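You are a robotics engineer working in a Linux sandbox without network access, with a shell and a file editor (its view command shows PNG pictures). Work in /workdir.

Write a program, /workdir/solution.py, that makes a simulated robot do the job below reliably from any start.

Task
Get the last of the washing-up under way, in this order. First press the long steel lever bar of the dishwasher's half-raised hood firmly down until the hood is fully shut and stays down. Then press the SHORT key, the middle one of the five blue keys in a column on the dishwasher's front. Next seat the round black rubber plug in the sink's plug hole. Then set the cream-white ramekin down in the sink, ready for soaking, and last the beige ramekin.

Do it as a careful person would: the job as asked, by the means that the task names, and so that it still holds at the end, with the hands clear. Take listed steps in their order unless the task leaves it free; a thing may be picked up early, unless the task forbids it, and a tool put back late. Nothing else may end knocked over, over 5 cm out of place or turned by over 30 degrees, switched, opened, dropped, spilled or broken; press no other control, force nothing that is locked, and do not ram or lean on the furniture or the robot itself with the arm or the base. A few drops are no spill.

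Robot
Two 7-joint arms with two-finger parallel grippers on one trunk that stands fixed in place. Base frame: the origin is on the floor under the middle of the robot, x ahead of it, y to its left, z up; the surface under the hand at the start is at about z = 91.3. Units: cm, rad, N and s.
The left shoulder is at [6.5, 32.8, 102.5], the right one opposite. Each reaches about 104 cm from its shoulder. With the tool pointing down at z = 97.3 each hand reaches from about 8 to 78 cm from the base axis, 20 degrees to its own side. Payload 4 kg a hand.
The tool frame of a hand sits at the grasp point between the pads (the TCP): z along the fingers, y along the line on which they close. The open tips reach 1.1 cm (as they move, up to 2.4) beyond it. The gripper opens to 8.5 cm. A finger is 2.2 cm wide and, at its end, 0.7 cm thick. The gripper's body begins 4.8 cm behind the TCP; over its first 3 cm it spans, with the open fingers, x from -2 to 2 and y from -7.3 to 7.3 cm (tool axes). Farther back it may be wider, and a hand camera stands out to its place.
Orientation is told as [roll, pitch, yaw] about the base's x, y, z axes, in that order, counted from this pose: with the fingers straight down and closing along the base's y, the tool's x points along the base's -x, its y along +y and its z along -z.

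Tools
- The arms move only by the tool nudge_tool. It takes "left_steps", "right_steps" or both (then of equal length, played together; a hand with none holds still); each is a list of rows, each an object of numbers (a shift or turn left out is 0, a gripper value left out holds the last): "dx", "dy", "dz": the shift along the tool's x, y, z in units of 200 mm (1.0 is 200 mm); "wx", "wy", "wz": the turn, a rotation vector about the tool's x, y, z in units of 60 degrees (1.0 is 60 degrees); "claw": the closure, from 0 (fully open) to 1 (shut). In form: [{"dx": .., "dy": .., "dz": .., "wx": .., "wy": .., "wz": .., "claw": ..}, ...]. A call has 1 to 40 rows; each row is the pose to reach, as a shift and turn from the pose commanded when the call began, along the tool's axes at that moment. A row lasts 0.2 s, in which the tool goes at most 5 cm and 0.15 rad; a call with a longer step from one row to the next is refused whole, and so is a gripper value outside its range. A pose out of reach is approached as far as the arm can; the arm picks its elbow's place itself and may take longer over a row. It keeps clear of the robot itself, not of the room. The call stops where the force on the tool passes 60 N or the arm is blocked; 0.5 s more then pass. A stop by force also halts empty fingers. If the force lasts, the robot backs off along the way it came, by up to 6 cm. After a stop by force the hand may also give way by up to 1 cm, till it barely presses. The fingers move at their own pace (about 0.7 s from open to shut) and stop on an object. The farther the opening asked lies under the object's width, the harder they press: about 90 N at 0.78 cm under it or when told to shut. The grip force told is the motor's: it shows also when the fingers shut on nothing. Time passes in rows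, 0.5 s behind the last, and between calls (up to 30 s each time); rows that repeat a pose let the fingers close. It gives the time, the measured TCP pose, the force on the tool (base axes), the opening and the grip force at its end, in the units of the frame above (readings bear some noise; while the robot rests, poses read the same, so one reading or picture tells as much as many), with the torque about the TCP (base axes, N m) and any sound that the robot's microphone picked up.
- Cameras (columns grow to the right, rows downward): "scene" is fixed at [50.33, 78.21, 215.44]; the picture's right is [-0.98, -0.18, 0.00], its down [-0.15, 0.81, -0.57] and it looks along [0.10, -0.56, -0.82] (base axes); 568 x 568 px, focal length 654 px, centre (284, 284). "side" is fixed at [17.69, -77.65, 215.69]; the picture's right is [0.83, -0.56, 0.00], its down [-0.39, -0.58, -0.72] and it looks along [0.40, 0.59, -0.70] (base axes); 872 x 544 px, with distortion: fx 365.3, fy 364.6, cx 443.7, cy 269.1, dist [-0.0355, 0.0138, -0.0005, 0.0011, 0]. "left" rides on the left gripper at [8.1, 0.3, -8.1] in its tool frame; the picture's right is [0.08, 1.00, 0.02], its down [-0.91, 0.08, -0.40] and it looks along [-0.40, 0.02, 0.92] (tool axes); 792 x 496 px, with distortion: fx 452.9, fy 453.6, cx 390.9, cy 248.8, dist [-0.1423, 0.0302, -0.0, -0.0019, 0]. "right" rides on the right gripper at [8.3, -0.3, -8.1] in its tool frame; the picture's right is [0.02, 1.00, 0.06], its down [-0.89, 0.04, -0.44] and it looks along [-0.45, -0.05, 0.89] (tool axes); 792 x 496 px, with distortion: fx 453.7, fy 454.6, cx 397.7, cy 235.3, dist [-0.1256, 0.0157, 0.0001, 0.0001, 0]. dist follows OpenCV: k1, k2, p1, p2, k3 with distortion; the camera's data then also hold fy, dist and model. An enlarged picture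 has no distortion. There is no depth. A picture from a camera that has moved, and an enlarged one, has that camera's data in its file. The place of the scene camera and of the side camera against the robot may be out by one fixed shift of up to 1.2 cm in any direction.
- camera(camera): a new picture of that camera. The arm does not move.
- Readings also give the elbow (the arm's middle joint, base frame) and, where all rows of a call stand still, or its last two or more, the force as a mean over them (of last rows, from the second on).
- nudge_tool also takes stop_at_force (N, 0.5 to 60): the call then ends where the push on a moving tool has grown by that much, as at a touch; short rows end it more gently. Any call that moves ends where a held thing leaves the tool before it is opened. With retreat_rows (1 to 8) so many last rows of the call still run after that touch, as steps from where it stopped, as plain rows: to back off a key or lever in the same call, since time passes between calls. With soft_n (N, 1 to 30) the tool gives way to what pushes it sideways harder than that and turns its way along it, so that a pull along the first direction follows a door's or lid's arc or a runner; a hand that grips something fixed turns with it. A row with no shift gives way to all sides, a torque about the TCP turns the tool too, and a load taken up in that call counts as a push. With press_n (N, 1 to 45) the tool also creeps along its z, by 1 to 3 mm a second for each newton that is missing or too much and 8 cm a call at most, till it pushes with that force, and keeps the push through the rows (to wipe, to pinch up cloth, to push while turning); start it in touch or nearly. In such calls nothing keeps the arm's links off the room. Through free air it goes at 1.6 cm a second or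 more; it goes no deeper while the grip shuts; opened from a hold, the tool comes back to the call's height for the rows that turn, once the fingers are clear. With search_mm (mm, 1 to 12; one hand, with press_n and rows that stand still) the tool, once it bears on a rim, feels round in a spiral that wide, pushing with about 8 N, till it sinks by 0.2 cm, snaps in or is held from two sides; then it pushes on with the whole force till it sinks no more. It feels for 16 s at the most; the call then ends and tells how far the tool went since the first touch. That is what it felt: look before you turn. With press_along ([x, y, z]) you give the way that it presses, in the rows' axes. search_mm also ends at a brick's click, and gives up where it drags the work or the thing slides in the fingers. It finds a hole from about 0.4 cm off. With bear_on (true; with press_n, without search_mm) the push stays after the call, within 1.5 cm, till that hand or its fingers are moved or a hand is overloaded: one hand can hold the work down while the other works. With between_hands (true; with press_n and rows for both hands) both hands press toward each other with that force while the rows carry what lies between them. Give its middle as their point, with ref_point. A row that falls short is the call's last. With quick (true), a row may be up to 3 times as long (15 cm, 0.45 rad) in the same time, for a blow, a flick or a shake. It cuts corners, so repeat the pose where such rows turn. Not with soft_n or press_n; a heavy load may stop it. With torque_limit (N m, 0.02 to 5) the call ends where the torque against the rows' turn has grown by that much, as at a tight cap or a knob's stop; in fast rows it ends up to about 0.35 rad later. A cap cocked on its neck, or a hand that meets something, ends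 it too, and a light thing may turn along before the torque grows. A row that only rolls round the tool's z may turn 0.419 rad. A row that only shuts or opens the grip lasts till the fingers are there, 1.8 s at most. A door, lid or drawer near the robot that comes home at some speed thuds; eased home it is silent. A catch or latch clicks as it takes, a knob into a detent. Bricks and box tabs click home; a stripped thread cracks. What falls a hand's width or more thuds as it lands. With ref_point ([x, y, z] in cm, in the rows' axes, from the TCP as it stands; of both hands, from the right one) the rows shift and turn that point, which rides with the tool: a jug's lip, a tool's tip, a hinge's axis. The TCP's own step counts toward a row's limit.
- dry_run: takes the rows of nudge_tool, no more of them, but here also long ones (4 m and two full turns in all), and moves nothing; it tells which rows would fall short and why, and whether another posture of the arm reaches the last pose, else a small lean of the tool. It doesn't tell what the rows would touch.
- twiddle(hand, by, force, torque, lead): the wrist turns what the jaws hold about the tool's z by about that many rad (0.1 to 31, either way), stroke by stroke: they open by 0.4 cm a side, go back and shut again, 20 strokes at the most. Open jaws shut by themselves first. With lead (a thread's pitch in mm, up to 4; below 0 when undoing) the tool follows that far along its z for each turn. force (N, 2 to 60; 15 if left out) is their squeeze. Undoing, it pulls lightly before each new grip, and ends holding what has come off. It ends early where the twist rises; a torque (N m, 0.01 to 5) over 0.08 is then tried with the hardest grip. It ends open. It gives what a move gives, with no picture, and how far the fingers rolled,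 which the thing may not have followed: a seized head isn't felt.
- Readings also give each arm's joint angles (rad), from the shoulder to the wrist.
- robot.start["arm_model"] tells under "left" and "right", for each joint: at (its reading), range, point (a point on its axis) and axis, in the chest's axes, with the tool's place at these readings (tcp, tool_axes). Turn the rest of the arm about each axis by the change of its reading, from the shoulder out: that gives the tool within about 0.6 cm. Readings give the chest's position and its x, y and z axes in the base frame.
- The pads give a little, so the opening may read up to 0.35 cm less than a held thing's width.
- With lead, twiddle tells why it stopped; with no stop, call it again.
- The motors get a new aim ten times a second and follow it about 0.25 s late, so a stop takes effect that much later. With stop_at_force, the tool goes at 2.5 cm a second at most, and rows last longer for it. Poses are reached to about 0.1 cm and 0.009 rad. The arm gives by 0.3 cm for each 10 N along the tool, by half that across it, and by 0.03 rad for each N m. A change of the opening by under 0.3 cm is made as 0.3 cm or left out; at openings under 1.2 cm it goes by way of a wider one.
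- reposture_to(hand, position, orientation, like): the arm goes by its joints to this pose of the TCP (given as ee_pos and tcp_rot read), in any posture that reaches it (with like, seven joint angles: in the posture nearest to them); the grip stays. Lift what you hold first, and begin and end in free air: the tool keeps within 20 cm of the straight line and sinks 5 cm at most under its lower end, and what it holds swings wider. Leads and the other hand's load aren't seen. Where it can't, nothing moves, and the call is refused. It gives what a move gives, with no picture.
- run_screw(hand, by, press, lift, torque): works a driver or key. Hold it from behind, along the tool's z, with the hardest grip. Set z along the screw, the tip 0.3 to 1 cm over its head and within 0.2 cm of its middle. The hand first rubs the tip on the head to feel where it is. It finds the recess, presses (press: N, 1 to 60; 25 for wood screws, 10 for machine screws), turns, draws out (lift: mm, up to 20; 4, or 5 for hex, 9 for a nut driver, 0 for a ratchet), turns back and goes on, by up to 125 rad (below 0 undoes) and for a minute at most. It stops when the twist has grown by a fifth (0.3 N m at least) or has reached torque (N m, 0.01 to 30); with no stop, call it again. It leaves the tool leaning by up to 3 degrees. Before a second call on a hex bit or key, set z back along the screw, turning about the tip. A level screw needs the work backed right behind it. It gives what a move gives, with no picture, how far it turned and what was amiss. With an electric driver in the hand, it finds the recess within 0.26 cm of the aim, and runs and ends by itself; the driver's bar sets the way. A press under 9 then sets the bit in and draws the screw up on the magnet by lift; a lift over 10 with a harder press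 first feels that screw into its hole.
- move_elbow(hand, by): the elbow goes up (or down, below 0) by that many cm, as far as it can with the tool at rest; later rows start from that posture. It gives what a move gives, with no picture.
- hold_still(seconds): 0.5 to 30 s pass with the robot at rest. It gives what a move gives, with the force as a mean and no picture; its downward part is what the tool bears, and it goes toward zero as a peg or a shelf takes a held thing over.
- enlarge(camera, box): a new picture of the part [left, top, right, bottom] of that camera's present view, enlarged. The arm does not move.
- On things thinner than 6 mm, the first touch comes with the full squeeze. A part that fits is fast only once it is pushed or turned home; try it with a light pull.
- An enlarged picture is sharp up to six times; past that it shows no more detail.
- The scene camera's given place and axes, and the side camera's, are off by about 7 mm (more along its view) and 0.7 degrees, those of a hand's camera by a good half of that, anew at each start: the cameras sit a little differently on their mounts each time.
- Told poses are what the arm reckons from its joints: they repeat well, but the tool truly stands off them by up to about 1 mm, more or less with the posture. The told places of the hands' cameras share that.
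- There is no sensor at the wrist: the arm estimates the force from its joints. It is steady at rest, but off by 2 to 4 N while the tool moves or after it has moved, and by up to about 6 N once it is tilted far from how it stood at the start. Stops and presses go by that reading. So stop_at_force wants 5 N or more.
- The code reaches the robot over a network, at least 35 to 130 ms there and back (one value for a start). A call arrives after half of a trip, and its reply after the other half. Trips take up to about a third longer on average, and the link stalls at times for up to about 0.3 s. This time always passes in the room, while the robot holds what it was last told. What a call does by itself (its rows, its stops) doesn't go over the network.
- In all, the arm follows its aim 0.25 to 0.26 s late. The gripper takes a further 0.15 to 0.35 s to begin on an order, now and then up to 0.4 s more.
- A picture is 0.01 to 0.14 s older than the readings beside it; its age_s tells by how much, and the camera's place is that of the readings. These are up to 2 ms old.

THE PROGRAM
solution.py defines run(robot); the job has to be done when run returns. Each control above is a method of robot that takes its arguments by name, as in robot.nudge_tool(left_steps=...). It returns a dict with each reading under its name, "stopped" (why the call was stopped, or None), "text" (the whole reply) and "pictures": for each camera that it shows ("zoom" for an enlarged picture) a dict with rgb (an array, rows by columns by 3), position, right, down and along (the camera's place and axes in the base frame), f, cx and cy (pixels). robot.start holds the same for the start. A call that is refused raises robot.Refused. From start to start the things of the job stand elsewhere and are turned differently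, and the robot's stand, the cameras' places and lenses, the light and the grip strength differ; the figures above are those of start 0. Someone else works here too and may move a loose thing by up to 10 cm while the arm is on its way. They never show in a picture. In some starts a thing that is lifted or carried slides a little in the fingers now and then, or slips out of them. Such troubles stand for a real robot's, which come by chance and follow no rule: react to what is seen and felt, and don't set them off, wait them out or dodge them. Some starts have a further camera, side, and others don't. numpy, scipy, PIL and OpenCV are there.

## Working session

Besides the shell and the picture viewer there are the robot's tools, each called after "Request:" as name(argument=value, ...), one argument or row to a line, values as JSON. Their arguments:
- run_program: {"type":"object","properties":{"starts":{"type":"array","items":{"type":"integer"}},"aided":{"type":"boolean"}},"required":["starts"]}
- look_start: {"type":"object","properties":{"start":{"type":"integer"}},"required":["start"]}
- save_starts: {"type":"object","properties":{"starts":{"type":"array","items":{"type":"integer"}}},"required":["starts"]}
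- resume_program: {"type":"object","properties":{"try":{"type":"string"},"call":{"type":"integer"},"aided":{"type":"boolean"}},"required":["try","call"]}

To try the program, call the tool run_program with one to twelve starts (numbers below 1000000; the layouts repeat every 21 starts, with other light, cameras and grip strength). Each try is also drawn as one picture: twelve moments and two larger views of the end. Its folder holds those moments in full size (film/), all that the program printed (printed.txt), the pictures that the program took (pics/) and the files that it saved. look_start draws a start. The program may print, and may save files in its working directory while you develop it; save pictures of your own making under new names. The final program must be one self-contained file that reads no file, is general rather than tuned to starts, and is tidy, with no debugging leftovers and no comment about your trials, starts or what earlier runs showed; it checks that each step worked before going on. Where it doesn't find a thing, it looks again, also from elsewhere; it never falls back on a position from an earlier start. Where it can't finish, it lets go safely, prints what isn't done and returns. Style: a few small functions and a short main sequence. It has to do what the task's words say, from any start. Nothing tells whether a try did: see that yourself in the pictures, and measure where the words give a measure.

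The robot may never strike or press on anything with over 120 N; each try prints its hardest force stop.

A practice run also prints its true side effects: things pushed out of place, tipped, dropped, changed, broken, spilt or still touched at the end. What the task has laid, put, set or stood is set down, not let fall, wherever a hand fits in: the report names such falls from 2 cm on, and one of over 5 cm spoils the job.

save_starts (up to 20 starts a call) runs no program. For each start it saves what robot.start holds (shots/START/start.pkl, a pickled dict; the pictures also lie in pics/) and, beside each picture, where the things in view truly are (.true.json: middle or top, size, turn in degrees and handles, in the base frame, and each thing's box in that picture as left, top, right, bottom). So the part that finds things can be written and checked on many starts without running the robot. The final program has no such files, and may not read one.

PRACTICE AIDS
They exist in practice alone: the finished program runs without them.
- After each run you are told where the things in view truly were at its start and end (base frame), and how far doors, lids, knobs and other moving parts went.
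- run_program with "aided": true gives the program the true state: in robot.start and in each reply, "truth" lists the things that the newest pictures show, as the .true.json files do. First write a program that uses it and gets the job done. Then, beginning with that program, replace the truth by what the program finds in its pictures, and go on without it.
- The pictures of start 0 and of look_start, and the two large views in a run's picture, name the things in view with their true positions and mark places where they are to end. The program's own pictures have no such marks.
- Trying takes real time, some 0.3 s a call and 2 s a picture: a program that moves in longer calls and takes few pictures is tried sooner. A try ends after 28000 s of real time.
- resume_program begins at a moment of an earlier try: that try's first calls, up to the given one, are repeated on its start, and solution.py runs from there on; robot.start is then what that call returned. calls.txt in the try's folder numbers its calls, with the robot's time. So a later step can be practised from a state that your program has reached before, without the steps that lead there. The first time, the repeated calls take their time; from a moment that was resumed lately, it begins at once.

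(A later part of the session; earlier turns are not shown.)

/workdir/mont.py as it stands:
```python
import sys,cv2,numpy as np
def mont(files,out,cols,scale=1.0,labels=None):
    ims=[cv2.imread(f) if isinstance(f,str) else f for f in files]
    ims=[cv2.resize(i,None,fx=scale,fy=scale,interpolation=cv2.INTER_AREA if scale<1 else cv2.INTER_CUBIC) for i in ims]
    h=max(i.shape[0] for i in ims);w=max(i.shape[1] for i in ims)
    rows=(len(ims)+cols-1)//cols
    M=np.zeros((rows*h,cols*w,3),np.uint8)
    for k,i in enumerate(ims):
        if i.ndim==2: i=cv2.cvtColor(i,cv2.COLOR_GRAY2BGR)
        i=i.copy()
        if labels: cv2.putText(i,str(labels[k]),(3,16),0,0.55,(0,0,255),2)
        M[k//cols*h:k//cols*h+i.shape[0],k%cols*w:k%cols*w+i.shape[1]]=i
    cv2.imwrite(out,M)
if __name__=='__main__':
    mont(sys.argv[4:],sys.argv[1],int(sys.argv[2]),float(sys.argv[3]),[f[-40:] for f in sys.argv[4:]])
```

```bash
cd /workdir && cmp solution.py dev/main.py && ls runs | tail -14 && ls runs/023_start5011 runs/023_start5011/film && wc -l solution.py
```

```text
022_start27
022_start32
023_start5000
023_start5002
023_start5005
023_start5006
023_start5008
023_start5009
023_start5010
023_start5011
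023_start5012
023_start5013
023_start5017
023_start5019
runs/023_start5011:
calls.txt
film
film.png
pics
printed.txt
solution.py

runs/023_start5011/film:
00_0s.png
01_26s.png
02_44s.png
03_74s.png
04_94s.png
05_129s.png
06_151s.png
07_190s.png
08_225s.png
09_284s.png
10_332s.png
11_415s.png
667 solution.py
```

```bash
cd /workdir && sed -n 1,340p solution.py
```

```text
"""Shut the dishwasher's hood, press its SHORT key, plug the sink and set two ramekins in it.

Places are in cm in the room frame: the base frame, turned about z so that x points at the wall.
"""
import copy
from collections import namedtuple
from itertools import combinations, product

import cv2
import numpy as np
from numpy.linalg import norm
from scipy import ndimage, optimize, signal
from scipy.spatial.transform import Rotation as Rot

AHEAD, LEFT, UP = np.eye(3)
TOOL_DOWN = np.diag([-1.0, 1.0, -1.0])
SHUT_TIPS = 2.3  # how far the shut fingers reach beyond the TCP
HAND_OVER_COUNTER = 21.5  # roughly, before the arms move
WRIST = 31.0  # how far the wrist lies behind the TCP
HAND_CORNERS = np.array([(10.5, 0, -8), (0, 7.3, -6), (0, -7.3, -6)])  # camera and knuckles, tool axes
MOUNT_PLAY = np.array([0.35, 0.35, 0.6, 0.006, 0.006, 0.006])  # of a hand camera, cm and rad
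ELBOW_OUT = [1.4, -1.65, 2.45, 2.2, -1.1, 0.5, 1.7]  # left arm, hand level
ELBOW_UP = [0.0, 0.2, 0.0, 1.5, 0.0, 1.1, 0.0]  # right arm, reaching down

BASIN = np.array([19.0, 22.0])  # half the room that the basin leaves round the plug hole
WRIST_LANE = np.array([-4.0, -12.0])  # from the plug hole: clear of rim, cloth and spout
SEATS = list(product(range(-6, 11, 2), range(-12, 11, 2), [0]))  # for a ramekin, from the plug hole
LAY_BYS = [(25, -19.5, 0), (25, -23, 0), (22, -27, 0), (16, -28, 0), (8, -29, 0)]  # on the counter, likewise
TAKES = [(0, -15.3), (8, -13.5), (-8, -18)]  # in turn: a change of heading, and where the tap's handle may end
CLEAR, FAINT = 0.62, 0.45  # how much of a round outline shows

# edge: height of its round outline; hold: height of the grip; depth: of the grip, beyond the TCP;
# claw: closure that clears it; widths: of a good grip; slack: how far from its goal it may stand
Thing = namedtuple("Thing", "name edge hold depth claw widths slack")
PLUG = Thing("plug", 0.3, 2.3, 1.6, 0.58, (1.4, 2.9), 0.45)
WHITE = Thing("cream-white ramekin", 3.0, 2.45, 0.0, 0.0, (5.5, 8.0), 3.0)
BEIGE = WHITE._replace(name="beige ramekin")
Sight = namedtuple("Sight", "thing score centre radius eye")


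class Trouble(Exception):
    """A step cannot be done."""


# ---------------------------------------------------------------- geometry

def unit(v):
    return v / norm(v, axis=-1, keepdims=True)


def aim(heading, tilt, roll=180):
    """Tool axes, in degrees: tilted from straight down towards a heading; at roll 180 the camera is on top."""
    return Rot.from_euler("zyz", [roll, -tilt, heading], degrees=True).as_matrix() @ TOOL_DOWN


def level_grid(centre, reach, step):
    ticks = np.arange(-round(reach / step), round(reach / step) + 1) * step
    x, y = np.meshgrid(ticks, ticks)
    return centre + np.stack([x, y, 0 * x], -1)


def polar_grid(reach, step):
    grid = level_grid(0, reach, step)
    return norm(grid, axis=-1), np.arctan2(grid[..., 1], grid[..., 0])


def level_ring(radius, count):
    turn = np.arange(count) * 2 * np.pi / count
    return radius * np.stack([np.cos(turn), np.sin(turn), 0 * turn], -1)


def meet(eyes, rays):
    """The point nearest to some rays, and how far the worst of them misses it."""
    across = np.array([np.eye(3) - np.outer(ray, ray) for ray in rays])
    point = np.linalg.lstsq(across.sum(0), np.einsum("nij,nj->i", across, eyes), rcond=None)[0]
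    return point, max(norm(a @ (point - eye)) for a, eye in zip(across, eyes))


# ---------------------------------------------------------------- cameras and arms

class View:
    """A picture with its camera's model."""

    def __init__(self, picture, room):
        self.rgb = np.asarray(picture["rgb"], np.float32)
        self.grey = self.rgb.mean(axis=2)
        self.rgb = self.rgb / np.median((self.rgb + 1) / (self.grey[..., None] + 1), axis=(0, 1))
        self.eye = room @ picture["position"]
        self.axes = np.array([picture["right"], picture["down"], picture["along"]]) @ room.T
        self.focal = np.array([picture["f"], picture.get("fy", picture["f"])])
        self.centre = np.array([picture["cx"], picture["cy"]])
        self.dist = np.array(picture.get("dist", np.zeros(5)), float)

    def remounted(self, mount):
        """This view, with the camera shifted and turned on its bracket."""
        view = copy.copy(self)
        view.eye = self.eye + mount[:3] @ self.axes
        view.axes = Rot.from_rotvec(mount[3:]).as_matrix() @ self.axes
        return view

    def pixels(self, points):
        local = (points - self.eye) @ self.axes.T
        x, y = (local[..., i] / np.maximum(local[..., 2], 0.01) for i in (0, 1))
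        k1, k2, p1, p2 = self.dist[:4]
        r2 = x * x + y * y
        gain = 1 + k1 * r2 + k2 * r2 * r2 + 2 * (p1 * y + p2 * x)
        bent = np.stack([x * gain + p2 * r2, y * gain + p1 * r2], -1)
        return np.where(r2[..., None] < 2.5, bent * self.focal + self.centre, -9)

    def rays(self, pixels):
        flat = ((np.asarray(pixels, float) - self.centre) / self.focal).reshape(-1, 1, 2)
        flat = cv2.undistortPoints(flat, np.eye(3), self.dist)[:, 0]
        return unit(np.c_[flat, np.ones(len(flat))] @ self.axes).squeeze()

    def sample(self, image, points):
        """The image at a grid of points, NaN where they are out of view."""
        where = self.pixels(points).astype(np.float32)
        return cv2.remap(image, where, None, cv2.INTER_LINEAR, borderValue=(np.nan,) * 3)


class Hand:
    """One arm with its gripper and camera."""

    def __init__(self, robot, side, room):
        self.robot, self.side, self.room = robot, side, room
        self.shoulder = room @ (6.5, 32.8 if side == "left" else -32.8, 102.5)
        self.mount = np.zeros(6)
        self.read(robot.start)

    def read(self, reply):
        self.pos = self.room @ reply[self.side + "_ee_pos"]
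        self.rot = self.room @ Rot.from_euler("xyz", reply[self.side + "_tcp_rot"]).as_matrix() @ TOOL_DOWN
        self.width = reply[self.side + "_grip_width"]
        self.squeeze = reply[self.side + "_gripper_force"]
        return reply

    def play(self, rows, **options):
        return self.read(self.robot.nudge_tool(**{self.side + "_steps": rows}, **options))

    def move(self, pos, rot=None, step=3.5, **options):
        """Go straight to a pose, by step cm a row."""
        shift = self.rot.T @ (pos - self.pos)
        turn = np.zeros(3) if rot is None else Rot.from_matrix(self.rot.T @ rot).as_rotvec()
        count = min(40, int(max(norm(shift) / step, norm(turn) / 0.12)) + 1)
        whole = np.r_[shift / 20, turn / np.radians(60)]
        keys = ("dx", "dy", "dz", "wx", "wy", "wz")
        return self.play([dict(zip(keys, (whole * (k + 1) / count).tolist())) for k in range(count)], **options)

    def back_off(self, by):
        self.move(self.pos - by * self.rot[:, 2], step=1.5)

    def grip(self, claw):
        self.play([{"claw": claw}] * 2)

    def let_go(self):
        """Set down whatever is in the hand and draw back from it."""
        if self.squeeze > 10 and self.width > 0.2:
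            self.move(self.pos - 45 * UP, stop_at_force=8)
            self.grip(0.0)
            self.back_off(6)

    def reposture(self, pos, rot, like):
        angles = Rot.from_matrix(self.room.T @ rot @ TOOL_DOWN).as_euler("xyz")
        try:
            self.read(self.robot.reposture_to(hand=self.side, position=(self.room.T @ pos).tolist(),
                                              orientation=angles.tolist(), like=like))
        except self.robot.Refused:
            self.move(pos, rot, stop_at_force=20)

    def raise_elbow(self):
        self.read(self.robot.move_elbow(hand=self.side, by=30))

    def look(self):
        self.read(self.robot.hold_still(seconds=0.5))
        return View(self.robot.camera(camera=self.side)["pictures"][self.side], self.room).remounted(self.mount)

    def tour(self, origin, poses):
        """Yield a view from each of some poses (offset from the origin, tool axes)."""
        for offset, rot in poses:
            self.move(origin + offset, rot)
            yield self.look()


# ---------------------------------------------------------------- seeing

def room_axes(pictures):
    """The turn from the base frame to the room frame, voted by the level edges in the pictures."""
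    yaws = np.radians(np.arange(-90, 0, 0.1))
    votes = np.zeros_like(yaws)
    for picture in pictures.values():
        view = View(picture, np.eye(3))
        lines = cv2.createLineSegmentDetector().detect(view.grey.astype(np.uint8))[0][:, 0]
        normal = np.cross(view.rays(lines[:, :2]), view.rays(lines[:, 2:]))
        weight = norm(normal[:, :2], axis=1) * (abs(unit(normal)[:, 2]) > 0.05)
        askew = np.sin(2 * (yaws[:, None] - np.arctan2(normal[:, 1], normal[:, 0])))
        votes += np.exp(-(askew / 0.06) ** 2) @ weight
    return Rot.from_euler("z", -yaws[votes.argmax()]).as_matrix()


def middle_key(view):
    """The pixel of the middle one of five blue keys with white outlines, or None."""
    red, blue = view.rgb[..., 0], view.rgb[..., 2]
    is_blue = blue > 1.35 * red + 8
    for blueness, margin in product((0.4, 0.52), (0, 8, -8, 20, 35)):
        light = (red > cv2.GaussianBlur(red, None, 3) + margin).astype(np.uint8)
        keys = []
        for outline in cv2.findContours(light, cv2.RETR_LIST, cv2.CHAIN_APPROX_SIMPLE)[0]:
            area = cv2.contourArea(outline, oriented=True)
            centre, sides, _ = cv2.minAreaRect(outline)
            x, y, w, h = cv2.boundingRect(outline)
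            oblong = area > max(150, 0.6 * np.prod(sides)) and 1.3 < max(sides) / min(sides) < 3.5
            if oblong and is_blue[y:y + h, x:x + w].mean() > blueness:
                keys.append([*centre, max(sides)])
        keys = np.reshape(keys, (-1, 3))
        for key in keys:
            column = keys[(abs(keys[:, 2] / key[2] - 1) < 0.25) & (norm(keys - key, axis=1) < 3.3 * key[2])]
            if len(column) == 5 and norm(column.mean(0) - key) < 0.25 * key[2]:
                return key[:2]
    return None


def plug_hole(view, near):
    """The pixel of the plug hole's star of six dark slots, or None."""
    for reach, step in ((35, 0.25), (5, 0.05)):
        grid = level_grid(near, reach, step)
        grey = np.minimum(np.nan_to_num(view.sample(view.grey, grid)) + 12, 255)
        dark = np.clip(1 - grey / cv2.medianBlur(grey.astype(np.uint8), int(6.5 / step) | 1), 0, 0.5)
        radius, angle = polar_grid(2.4, step)
        slots = (radius > 0.8) & (radius < 2.3)
        star = abs(signal.fftconvolve(dark, slots * np.exp(6j * angle) / slots.sum(), "same"))
        if star.max() < 0.07:
            return None
        near = grid.reshape(-1, 3)[star.argmax()]
    return view.pixels(near)


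def fix(name, views, finder, enough=None):
    """Place a fixed mark from the views that show it; gives also how the camera sits on its bracket."""
    seen = []
    for view in views:
        pixel = finder(view)
        if pixel is not None:
            seen.append((view, pixel))
        if len(seen) == enough:
            break
    if len(seen) < 2:
        raise Trouble(f"the {name} was not found")

    def misses(x):
        moved = [(view.remounted(x[3:] * MOUNT_PLAY), pixel) for view, pixel in seen]
        gaps = [np.cross(view.rays(pixel), x[:3] - view.eye) for view, pixel in moved]
        return np.r_[np.ravel(gaps) / 0.05, x[3:]]

    rough = meet([view.eye for view, _ in seen], [view.rays(pixel) for view, pixel in seen])[0]
    best = optimize.least_squares(misses, np.r_[rough, np.zeros(6)], loss="soft_l1", f_scale=2).x
    return best[:3], best[3:] * MOUNT_PLAY


def lever_bar(views, near, reach):
    """The axis of a level bar whose two edges show in all the views, within reach (x, z) of near; or None."""
    x, z, radius = np.meshgrid(near[0] + np.arange(-reach[0], reach[0], 0.1),
                               near[2] + np.arange(-reach[1], reach[1], 0.1), np.arange(1.0, 1.5, 0.07))
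    pitch, sideways = np.meshgrid(np.radians(np.arange(-85, 85, 0.1)), np.linspace(-0.3, 0.35, 120))
    score = 0
    for view in views:
        fan = view.eye + np.stack([np.cos(pitch), sideways, np.sin(pitch)], -1)
        slope = abs(np.nan_to_num(ndimage.gaussian_filter(view.sample(view.grey, fan), 2, order=(0, 1))))
        edges = np.log((slope / (slope + 1)).mean(axis=0) + 0.02)
        sight = (x - view.eye[0]) + 1j * (z - view.eye[2])
        for side in (-1, 1):
            score = score + np.interp(np.angle(sight) + side * radius / abs(sight), pitch[0], edges)
    if np.exp(score.max() / (2 * len(views))) < 0.5:
        return None
    return np.array([x.flat[score.argmax()], near[1], z.flat[score.argmax()]])


def thing_by_colour(view, centre, radius, shaded):
    """What a circle's colours make it; in the basin's shade a ramekin is no lighter than the steel."""
    rings = view.sample(view.rgb, centre + np.multiply.outer([0.8, 1.25], level_ring(radius, 60)))
    if np.isnan(rings).mean() > 0.25:
        return None
    colour = np.nanmedian(rings[0], axis=0)
    lightness = colour.mean() / np.sqrt(np.nanmedian(rings[1]) * np.median(view.grey) + 1)
    if lightness > 0.45 and colour[0] > 1.21 * colour[2]:
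        return BEIGE
    return WHITE if lightness > (0.55 if shaded else 0.9) else PLUG


def round_things(view, near, reach, sizes, shaded=False):
    """What shows as a circle with one of these radii on the level of near, clearest first."""
    step = 0.08 if reach < 15 else 0.13
    grid = level_grid(near, reach + 4, step)
    dy, dx = np.gradient(cv2.GaussianBlur(view.sample(np.log(view.grey + 10), grid), None, 0.1 / step), step)
    slope = np.nan_to_num(dx + 1j * dy)
    edges = slope ** 2 / (abs(slope) ** 2 + 0.04)
    radius, angle = polar_grid(4.6, step)
    rings = [np.exp(-((radius - size) / 0.2) ** 2 - 2j * angle).astype(np.complex64) for size in sizes]
    scores = np.array([signal.fftconvolve(edges, ring / abs(ring).sum(), "same").real for ring in rings])
    best = scores.max(axis=0)
    peaks = (best == ndimage.maximum_filter(best, int(4 / step))) & (best > FAINT)
    sights = [Sight(thing_by_colour(view, centre, size, shaded), score, centre, size, view.eye)
              for score, centre, size in zip(best[peaks], grid[peaks], sizes[scores.argmax(axis=0)[peaks]])]
    return sorted((s for s in sights if s.thing), key=lambda s: -s.score)


def spot(view, thing, near, reach, shaded):
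    """Where a thing stands on the surface through near, or None; only right at near will a faint outline do."""
    for sight in round_things(view, near + thing.edge * UP, reach, np.arange(3.2, 4.0, 0.1), shaded):
        place = sight.centre - thing.edge * UP
        if sight.thing is thing and (sight.score > CLEAR or norm(place - near) < 2):
            return place
    return None


def counter_things(views, near):
    """The counter's height and the places of the things on it that show in two of the views, or None."""
    for lift in (3, -3, 9):
        sights = [s for view in views for s in round_things(view, near + lift * UP, 33, np.arange(2.9, 4.15, 0.1))
                  if s.score > CLEAR]
        feet = []
        for a, b in sorted(combinations(sights, 2), key=lambda pair: pair[0].score * pair[1].score):
            rays = unit(np.array([a.centre - a.eye, b.centre - b.eye]))
            point, miss = meet([a.eye, b.eye], rays)
            if a.thing is b.thing and miss < 0.3 and rays[0] @ rays[1] < 0.97 and norm(point - a.centre) < 8:
                feet.append((a.thing, point - a.thing.edge * UP))
        if feet:
            height = np.median([foot[2] for _, foot in feet])
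            return height, {thing: np.r_[foot[:2], height] for thing, foot in feet if abs(foot[2] - height) < 1.5}
    return None


# ---------------------------------------------------------------- the dishwasher

def find_key(hand):
    """Find the SHORT key; rolling the camera round it tells how the camera sits."""
    hand.move(hand.shoulder + hand.room @ (20.5, 15, -4.5))
    poses = [((22, 34, -26), aim(10, 80, -90)), ((23, 36, -12), aim(5, 60, -90))]
    poses += [((16, y, z), aim(10, 75, -90)) for y, z in ((44, -16), (44, -28), (24, -28), (24, -16))]
    hand.reposture(hand.shoulder + poses[0][0], poses[0][1], ELBOW_OUT)
    key = fix("SHORT key", hand.tour(hand.shoulder, poses), middle_key, enough=2)[0]
```

```bash
cd /workdir && sed -n 341,670p solution.py
```

```text
    rounds = [(24, aim(5, 75, -10)), (14, aim(0, 80, 70)), (14, aim(5, 55, -40)), (14, aim(5, 85, -90)),
              (26, aim(5, 80, -90))]
    key, hand.mount = fix("SHORT key", hand.tour(key, [(-far * rot[:, 2], rot) for far, rot in rounds]), middle_key)
    return key


def press_bar_down(hand, bar, rot):
    """Take the bar and push it down along its arc; true if it came to a hard stop."""
    hand.move(bar - 8 * rot[:, 2], rot)
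    hand.move(bar - 0.5 * rot[:, 2], stop_at_force=15)
    hand.grip(1.0)
    way, last_stop, home = -UP, None, False
    for _ in range(14):
        if not 1.5 < hand.width < 4:
            break
        before = hand.pos
        stop = hand.move(before + 10 * way, step=0.3, soft_n=8, stop_at_force=45)["stopped"]
        if norm(hand.pos - before) < 1:
            home = bool(stop or last_stop) and hand.width > 1.5
            break
        way, last_stop = unit(hand.pos - before + 0.5 * way), stop
    hand.grip(0.0)
    return home


def shut_hood(hand, key):
    hand.reposture(key + (-30, 12, 25), aim(15, 80, -90), ELBOW_OUT)
    bar = None
    for side in (12, 22):
        if bar is None:
            poses = [((-29, side, z), aim(20, tilt, -90)) for z, tilt in ((58, 108), (73, 100), (86, 90))]
            bar = lever_bar(list(hand.tour(key, poses)), key + (-13, 8, 78), (10, 32))
    for _ in range(3):
        if bar is None:
            raise Trouble("the hood's bar was not found")
        home = press_bar_down(hand, bar, aim(20, np.interp(bar[2] - key[2], (40, 80), (55, 82)), -90))
        left_at = hand.pos + 0.5 * hand.rot[:, 2]
        hand.back_off(10)
        poses = [((-12, 0, 14), aim(15, 55, -90)), ((-14, 0, 0), aim(15, 70, -90))]
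        bar = lever_bar(list(hand.tour(left_at, poses)), left_at + (-3, 0, 8), (7, 14))
        if home and bar is not None and abs(bar[2] - left_at[2]) < 1.5:
            return
    raise Trouble("the hood does not stay shut")


def press_key(hand, key):
    rot = aim(5, 85, -90)
    touch = key - SHUT_TIPS * rot[:, 2]
    hand.move(key + (-26, 8, 25), aim(10, 70, -90))
    for _ in range(3):
        hand.reposture(key + (-20, 4, 10), aim(10, 75, -90), ELBOW_OUT)
        hand.grip(1.0)
        hand.move(touch - 3 * AHEAD, rot)
        hand.move(touch - 1.5 * AHEAD, rot, stop_at_force=10)
        on_target = norm((hand.pos - touch)[1:]) < 0.4
        pushes = (hand.move(hand.pos + by * AHEAD, step=0.12, stop_at_force=30) for by in (2.1, 0.6, 0.6))
        clicked = on_target and any("click" in str(push.get("heard")) for push in pushes)
        hand.back_off(6)
        hand.move(key + (-22, 6, 10), aim(10, 70, -90))
        if clicked:
            return
    raise Trouble("the SHORT key did not click")


# ---------------------------------------------------------------- the sink

def survey(hand):
    """Find the plug hole and how the camera sits; gives also some views of the counter."""
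    start = hand.pos
    poses = [(offset, aim(25, 0, 0)) for offset in ((0, 0, 0), (10, -3, 0), (10, -13, 0), (6, 7, 0))]
    near = start + (20, 15, -50)
    rough = fix("plug hole", hand.tour(start, poses), lambda view: plug_hole(view, near), enough=2)[0]
    above = np.r_[rough[:2], start[2]]
    views = list(hand.tour(above, [((-6, -12, -10), aim(10, 5, 0)), ((8, -24, -3), aim(0, 25, 0)),
                                   ((-9, -25, 1), aim(0, 10, 0)), ((-21, -23, 3), aim(20, 2, 0))]))
    poses = [((-12, -20, 4), aim(30, 25)), ((-6, -10, -10), aim(50, 46)), ((-3, -8, -10), aim(65, 10)),
             ((0, -2, rough[2] + 18 - start[2]), aim(70, 28))]
    hand.reposture(above + poses[0][0], poses[0][1], ELBOW_UP)
    views += hand.tour(above, poses)
    hole, hand.mount = fix("plug hole", views, lambda view: plug_hole(view, rough))
    return hole, [view.remounted(hand.mount) for view in views[1:5]]


class Sink:
    """The plug hole, the counter's height and where the loose things were last seen."""

    def __init__(self, hand):
        self.hand, self.goals = hand, {}
        height = hand.pos[2]
        self.hole, views = survey(hand)
        self.above = np.r_[self.hole[:2], height]
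        self.counter = height - HAND_OVER_COUNTER
        near = self.on_counter((3, -25, 0))
        found = counter_things(views, near) or counter_things(views + list(self.look_round()), near)
        if not found:
            raise Trouble("neither the plug nor a ramekin was found")
        self.counter, self.places = found
        for thing in (PLUG, WHITE, BEIGE):
            if thing not in self.places:
                self.search(thing)
        self.feel_counter()

    def feel_counter(self):
        """Take the counter's exact height by a light touch on a free spot."""
        hand, rot = self.hand, aim(12, 30)
        tip = rot @ (-1.1, 0, SHUT_TIPS)
        self.travel(self.lay_by(None) - tip + 9 * UP, rot)
        self.glance(self.places)
        touch = self.lay_by(None) - tip
        hand.move(touch + 5 * UP, step=2)
        hand.grip(1.0)
        hand.move(touch + 1.5 * UP, stop_at_force=8)
        touched = hand.move(touch - 2 * UP, step=0.1, stop_at_force=6)["stopped"]
        felt = (hand.pos + tip)[2]
        if touched and abs(felt - self.counter) < 1.4:
            self.counter = felt
            self.places = {thing: place if self.in_basin(place) else np.r_[place[:2], felt]
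                           for thing, place in self.places.items()}
        hand.move(hand.pos + 6 * UP, step=1.5)
        hand.grip(0.0)

    def on_counter(self, offset):
        return np.r_[self.hole[:2], self.counter] + offset

    def lay_by(self, thing):
        """A spot on the counter that the other things leave free."""
        return max(self.on_counter(LAY_BYS), key=lambda place: min(10, self.clearance(thing, [place])))

    def in_basin(self, point):
        return point[2] < self.counter - 3

    def clearance(self, thing, points):
        """How far the other things stand from some points."""
        return min((norm(point - place) for other, place in self.places.items() if other is not thing
                    for point in points), default=99)

    def cramp(self, place, rot):
        """How badly the hand fits into the basin at this pose."""
        offset = place - self.hole
        beyond = abs(offset + HAND_CORNERS @ rot.T)[:, :2] - BASIN
        astray = (offset - WRIST * rot[:, 2])[:2] - WRIST_LANE
        return norm(astray) + 3 * max(0, -astray.min()) + 5 * max(0, beyond.max())

    def approach(self, thing, misses):
        """The heading and tilt from which to take a thing; each miss brings another."""
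        place = self.places[thing]
        back, side, _ = place - self.hole
        swerve, tap_end = TAKES[misses % len(TAKES)]
        if back > 28.5 and side > tap_end:  # under the tap's handle
            return 3 + swerve, 76
        if back > 26.5 or back > 21 and side > -17:  # among the tap and the pipes
            return np.degrees(np.arctan2(side + 27, 29)) + swerve, np.interp(side, (-21, -17), (58, 67))

        def crowding(heading):
            finger = 5 * aim(heading, 0)[:, 1]
            return 20 * max(0, 6 - self.clearance(thing, [place + finger, place - finger]))

        if self.in_basin(place):
            options = product(range(-10, 101, 10), range(-15, 31, 5))
            heading, tilt = min(options, key=lambda o: self.cramp(place, aim(*o)) + crowding(o[0]))
        else:
            heading = min((12, 35, -15, 60, -40, 85), key=crowding)
            tilt = np.clip(norm((place - self.hand.shoulder)[:2]) - 33, 0, 32)
        return heading + swerve, tilt

    def goal(self, thing, tilt):
        """Where to set a thing down, and with which heading; from a flat grip it first goes to a lay-by."""
        if tilt > 40:
            return self.lay_by(thing), 3
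        if thing is PLUG:
            return self.hole, 70
        return min(product(self.hole + SEATS, range(20, 81, 10)),
                   key=lambda o: self.cramp(o[0], aim(o[1], tilt)) + 20 * max(0, 10.5 - self.clearance(thing, [o[0]])))

    def way_up(self, pos, rot):
        """The pose, if any is needed, that lifts the hand out of the basin or over what stands on the counter."""
        if pos[2] > self.counter + 7:
            return []
        over = self.hole[:2] + WRIST_LANE + WRIST * rot[:2, 2] if self.in_basin(pos) else pos[:2]
        return [(np.r_[over, self.counter + 8], rot)]

    def route(self, pos, rot):
        hand = self.hand
        close = norm((pos - hand.pos)[:2]) < 4 and np.trace(hand.rot.T @ rot) > 2.8
        if close or self.in_basin(pos) and self.in_basin(hand.pos):
            return [(pos, rot)]
        return self.way_up(hand.pos, hand.rot) + self.way_up(pos, rot) + [(pos, rot)]

    def travel(self, pos, rot, thing=None):
        """Go to a pose with the elbow high; false if the thing in hand is lost on the way."""
        hand = self.hand
        for point, axes in self.route(pos, rot):
            far = norm(point - hand.pos) > 8
            wary = {"stop_at_force": 20} if thing is None and point[2] < self.counter + 7 else {}
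            hand.move(point, axes, step=2.5, **wary)
            if thing and not self.holds(thing):
                return False
            if far:
                hand.raise_elbow()
        return True

    def holds(self, thing):
        return thing.widths[0] < self.hand.width < thing.widths[1]

    def look_round(self):
        """Yield views of the counter and into the basin."""
        for offset, rot in [((2, -24, 0), aim(10, 35)), ((10, -22, -4), aim(10, 55)), ((-16, -24, 4), aim(20, 15)),
                            ((0, -6, -8), aim(60, 28)), ((10, -30, 2), aim(0, 40)), ((-5, -13, -6), aim(10, 5))]:
            self.travel(self.above + offset, rot)
            yield self.hand.look()

    def search(self, thing):
        for view in self.look_round():
            for near, reach in ((self.on_counter((3, -8, 0)), 36), (self.hole, 22)):
                place = spot(view, thing, near, reach, self.in_basin(near))
                if place is None or thing is not PLUG and norm(place - self.hole) < 2:
                    continue
                if self.in_basin(place) == all(abs(place - self.hole)[:2] < BASIN):
                    self.places[thing] = place
                    return
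        raise Trouble(f"the {thing.name} was not found")

    def glance(self, things):
        """Look for some things round where they last were; gives those that show."""
        view = self.hand.look()
        seen = {thing: spot(view, thing, self.places[thing], 12, self.in_basin(self.places[thing])) for thing in things}
        seen = {thing: place for thing, place in seen.items() if place is not None}
        self.places.update(seen)
        return seen

    def hover(self, thing, misses):
        """Stand off a thing till it shows where it is expected; gives the hand's heading and tilt."""
        for _ in range(6):
            expected, angles = self.places[thing], self.approach(thing, misses)
            rot = aim(*angles)
            self.travel(expected + 3 * UP - 10 * rot[:, 2], rot)
            if thing not in self.glance([other for other in self.places if norm(self.places[other] - expected) < 20]):
                self.search(thing)
            elif norm(self.places[thing] - expected) < 1.5:
                return angles
        raise Trouble(f"the {thing.name} does not show from close by")

    def take(self, thing, rot):
        """Grip a thing and lift it; true if it is in the hand."""
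        hand, place = self.hand, self.places[thing]
        duck = 0.25 if rot[2, 2] > -0.35 else 0  # nearly level fingers pass under the tap
        hold = place + (thing.hold - duck) * UP - thing.depth * rot[:, 2]
        hand.grip(thing.claw)
        hand.move(hold - 5 * rot[:, 2], rot, step=2)
        self.glance([thing])
        if norm(self.places[thing] - place) > 1:
            return False
        hand.move(hold, rot, step=0.35, stop_at_force=9)
        if norm(hand.pos - hold) > 0.6:
            return False
        hand.grip(1.0)
        if self.holds(thing):
            hand.move(hand.pos + 5 * (UP if rot[2, 2] < -0.7 else -rot[:, 2]), step=0.8)
        return self.holds(thing)

    def set_down(self, thing, place, rot):
        """Carry the thing in hand to a place and lower it till it stands; true if it got there."""
        hand = self.hand
        hold = place + thing.hold * UP - thing.depth * rot[:, 2]
        if not self.in_basin(place):
            hand.move(hold + 1.5 * UP, rot, step=0.5, stop_at_force=15)
        elif not self.travel(hold + 3.5 * UP, rot, thing):
            return False
        hand.move(hold - 1.5 * UP, rot, step=0.15, stop_at_force=7)
        if thing is PLUG and self.in_basin(place):
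            hand.move(hand.pos - 2.5 * UP, step=0.1, stop_at_force=22)
        return self.holds(thing)

    def put_in(self, thing):
        """Bring a thing to its place in the basin, and see that it is there."""
        misses = 0
        for _ in range(10):
            heading, tilt = self.hover(thing, misses)
            if thing in self.goals and norm(self.places[thing] - self.goals[thing]) < thing.slack:
                return
            lost = False
            if self.take(thing, aim(heading, tilt)):
                place, heading = self.goal(thing, tilt)
                lost = not self.set_down(thing, place, aim(heading, tilt))
                self.places[thing] = place
                if self.in_basin(place) and not lost:
                    self.goals[thing] = place
                misses = 0
            else:
                misses += 1
            self.hand.grip(thing.claw)
            self.hand.back_off(6)
            if lost:
                self.search(thing)
        raise Trouble(f"the {thing.name} could not be set in its place")

    def leave(self):
        """Lift the hand clear, look back into the basin and put right what has been shifted."""
        for _ in range(3):
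            self.travel(self.above + (-3, -9, -3), aim(50, 22))
            shifted = [thing for thing, place in self.glance(self.goals).items()
                       if norm(place - self.goals[thing]) > thing.slack + 0.6]
            if not shifted:
                break
            self.put_in(shifted[0])
        self.travel(self.above + (-10, -18, 0), aim(30, 20))


def run(robot):
    to_do = ["shut the hood", "press the SHORT key", "seat the plug",
             "set the cream-white ramekin in the sink", "set the beige ramekin in the sink", "check the sink"]
    room = room_axes(robot.start["pictures"])
    left, right = Hand(robot, "left", room), Hand(robot, "right", room)
    try:
        key = find_key(left)
        for step in (shut_hood, press_key):
            step(left, key)
            to_do.pop(0)
        sink = Sink(right)
        for thing in (PLUG, WHITE, BEIGE):
            sink.put_in(thing)
            to_do.pop(0)
        sink.leave()
    except (Trouble, robot.Refused) as trouble:
        print(f"Stopped: {trouble}. Not done: {'; '.join(to_do)}.")
        left.let_go()
        right.let_go()
```

View /workdir/runs/023_start5011/film.png

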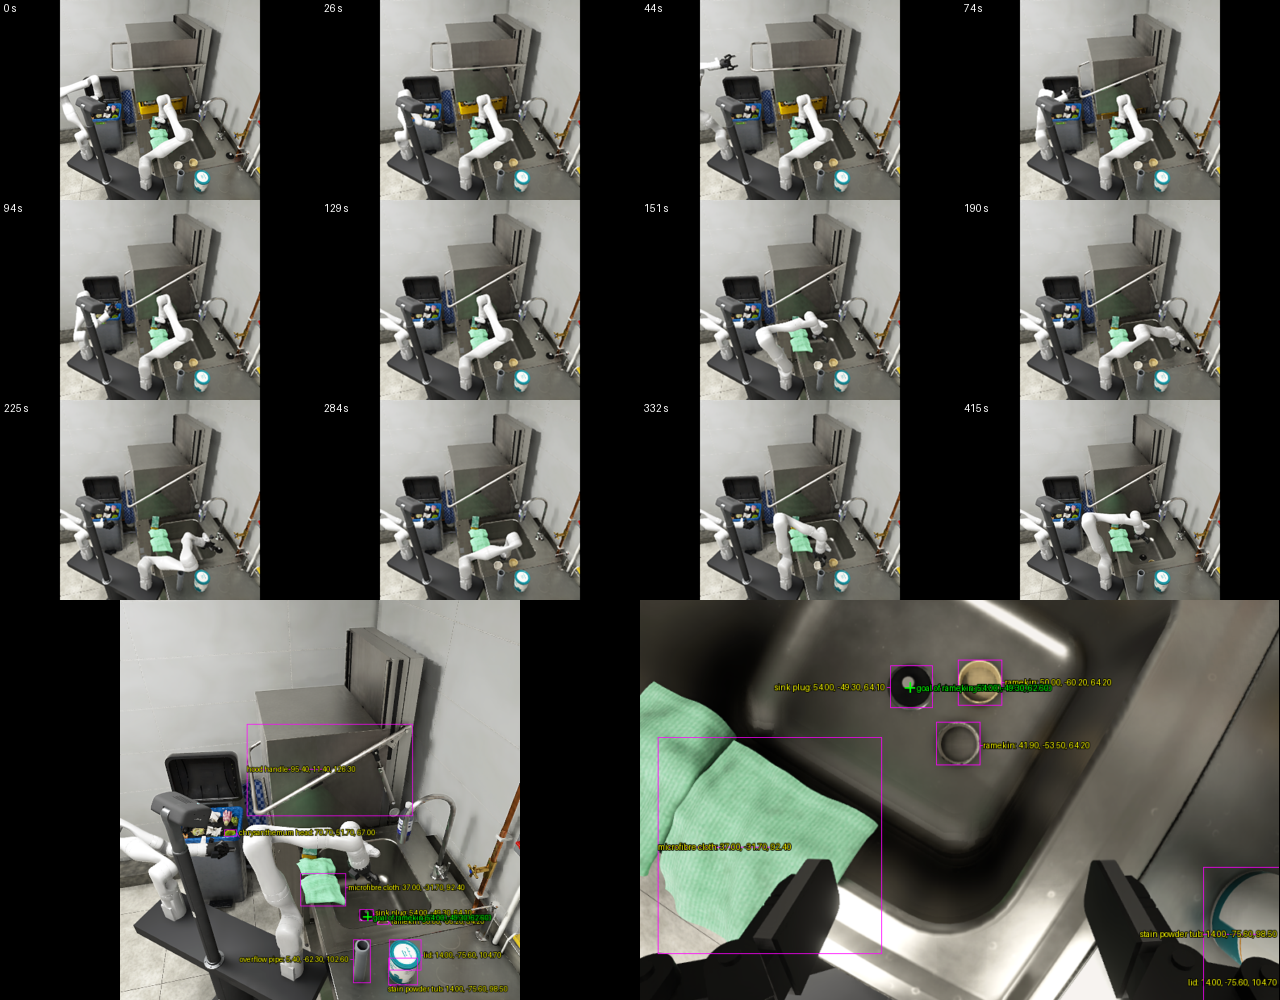

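View /workdir/runs/023_start5002/film.png

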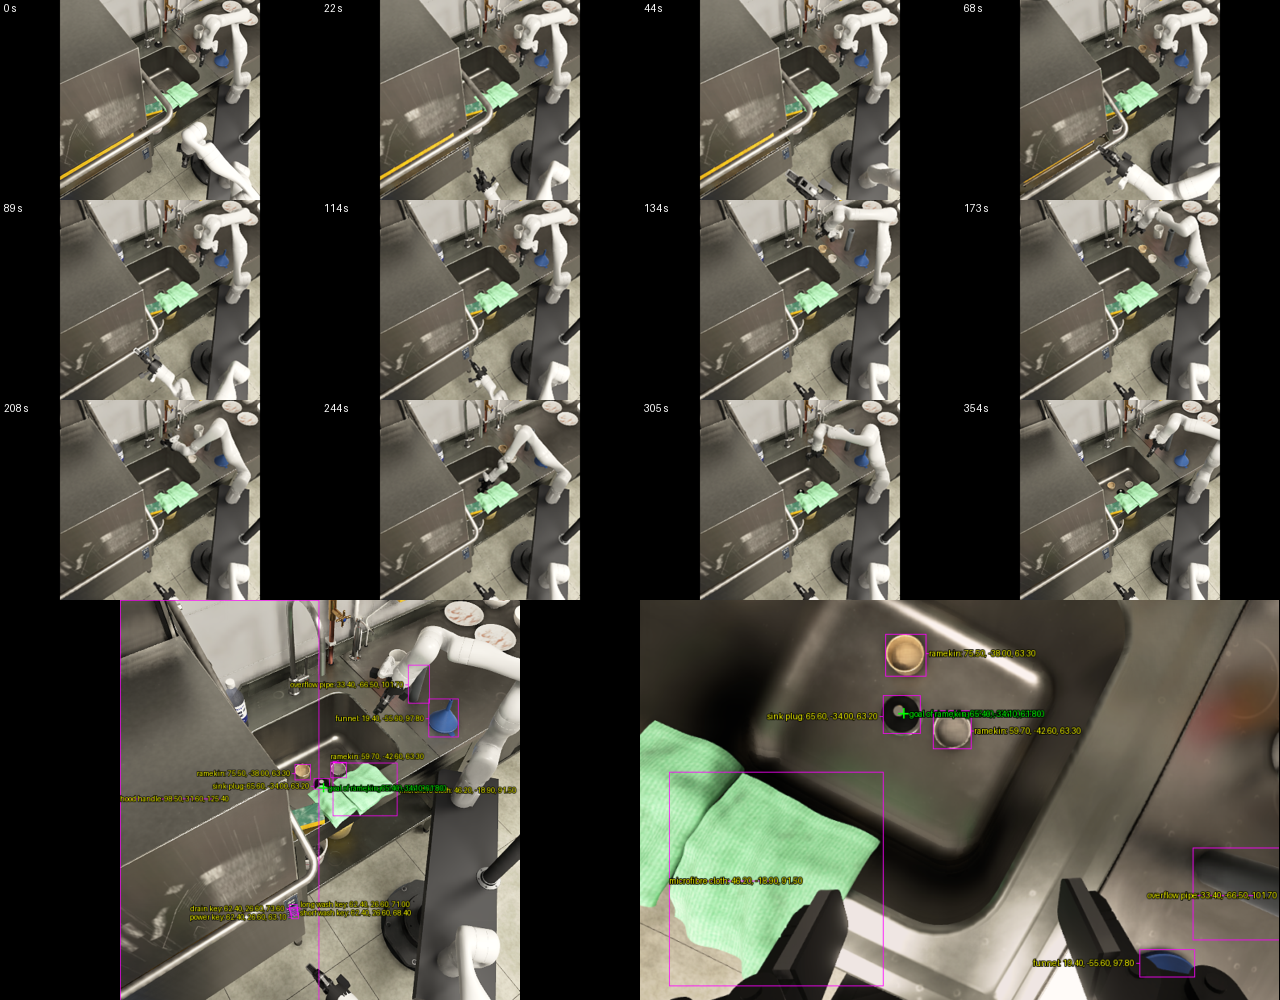

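```bash
cd /workdir && head -c 600 runs/023_start5011/calls.txt; echo; wc -l runs/023_start50*/calls.txt
```

```text
1 2.2 s nudge_tool
2 8.2 s reposture_to
3 8.9 s nudge_tool
4 10.0 s hold_still
5 10.1 s camera
6 11.8 s nudge_tool
7 12.9 s hold_still
8 12.9 s camera
9 16.0 s nudge_tool
10 17.1 s hold_still
11 17.1 s camera
12 20.2 s nudge_tool
13 21.3 s hold_still
14 21.4 s camera
15 25.2 s nudge_tool
16 26.3 s hold_still
17 26.4 s camera
18 28.9 s nudge_tool
19 29.9 s hold_still
20 30.0 s camera
21 31.5 s nudge_tool
22 32.5 s hold_still
23 32.6 s camera
24 36.0 s reposture_to
25 38.5 s nudge_tool
26 39.6 s hold_still
27 39.7 s camera
28 41.4 s nudge_tool
29 42.4 s hold_still
30 42.5 s camera
31 44.0 s nudg
  177 runs/023_start5000/calls.txt
  197 runs/023_start5002/calls.txt
  180 runs/023_start5005/calls.txt
  191 runs/023_start5006/calls.txt
  201 runs/023_start5008/calls.txt
  201 runs/023_start5009/calls.txt
  189 runs/023_start5010/calls.txt
  238 runs/023_start5011/calls.txt
  180 runs/023_start5012/calls.txt
  177 runs/023_start5013/calls.txt
  206 runs/023_start5017/calls.txt
  195 runs/023_start5019/calls.txt
 2332 total
```

```bash
cd /workdir && ls runs/023_start5002/film runs/023_start5002/pics | head -70 | tr '\n' ' '; python3 mont.py v/a.png 2 1.0 runs/023_start5002/film/00_* runs/023_start5002/film/03_* runs/023_start5002/film/05_* runs/023_start5002/film/11_*
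```

```text
runs/023_start5002/film: 00_0s.png 01_22s.png 02_44s.png 03_68s.png 04_89s.png 05_114s.png 06_134s.png 07_173s.png 08_208s.png 09_244s.png 10_305s.png 11_354s.png  runs/023_start5002/pics: 000_left.json 000_left.png 000_right.json 000_right.png 000_scene.json 000_scene.png 000_side.json 000_side.png 006_left.json 006_left.png 009_left.json 009_left.png 013_left.json 013_left.png 017_left.json 017_left.png 021_left.json 021_left.png 024_left.json 024_left.png 028_left.json 028_left.png 033_left.json 033_left.png 036_left.json 036_left.png 040_left.json 040_left.png 062_left.json 062_left.png 065_left.json 065_left.png 079_right.json 079_right.png 083_right.json 083_right.png 086_right.json 086_right.png 090_right.json 090_right.png 093_right.json 093_right.png 096_right.json 096_right.png 101_right.json 101_right.png 104_right.json 104_right.png 108_right.json 108_right.png 111_right.json 111_right.png 118_right.json 118_right.png 123_right.json 
```

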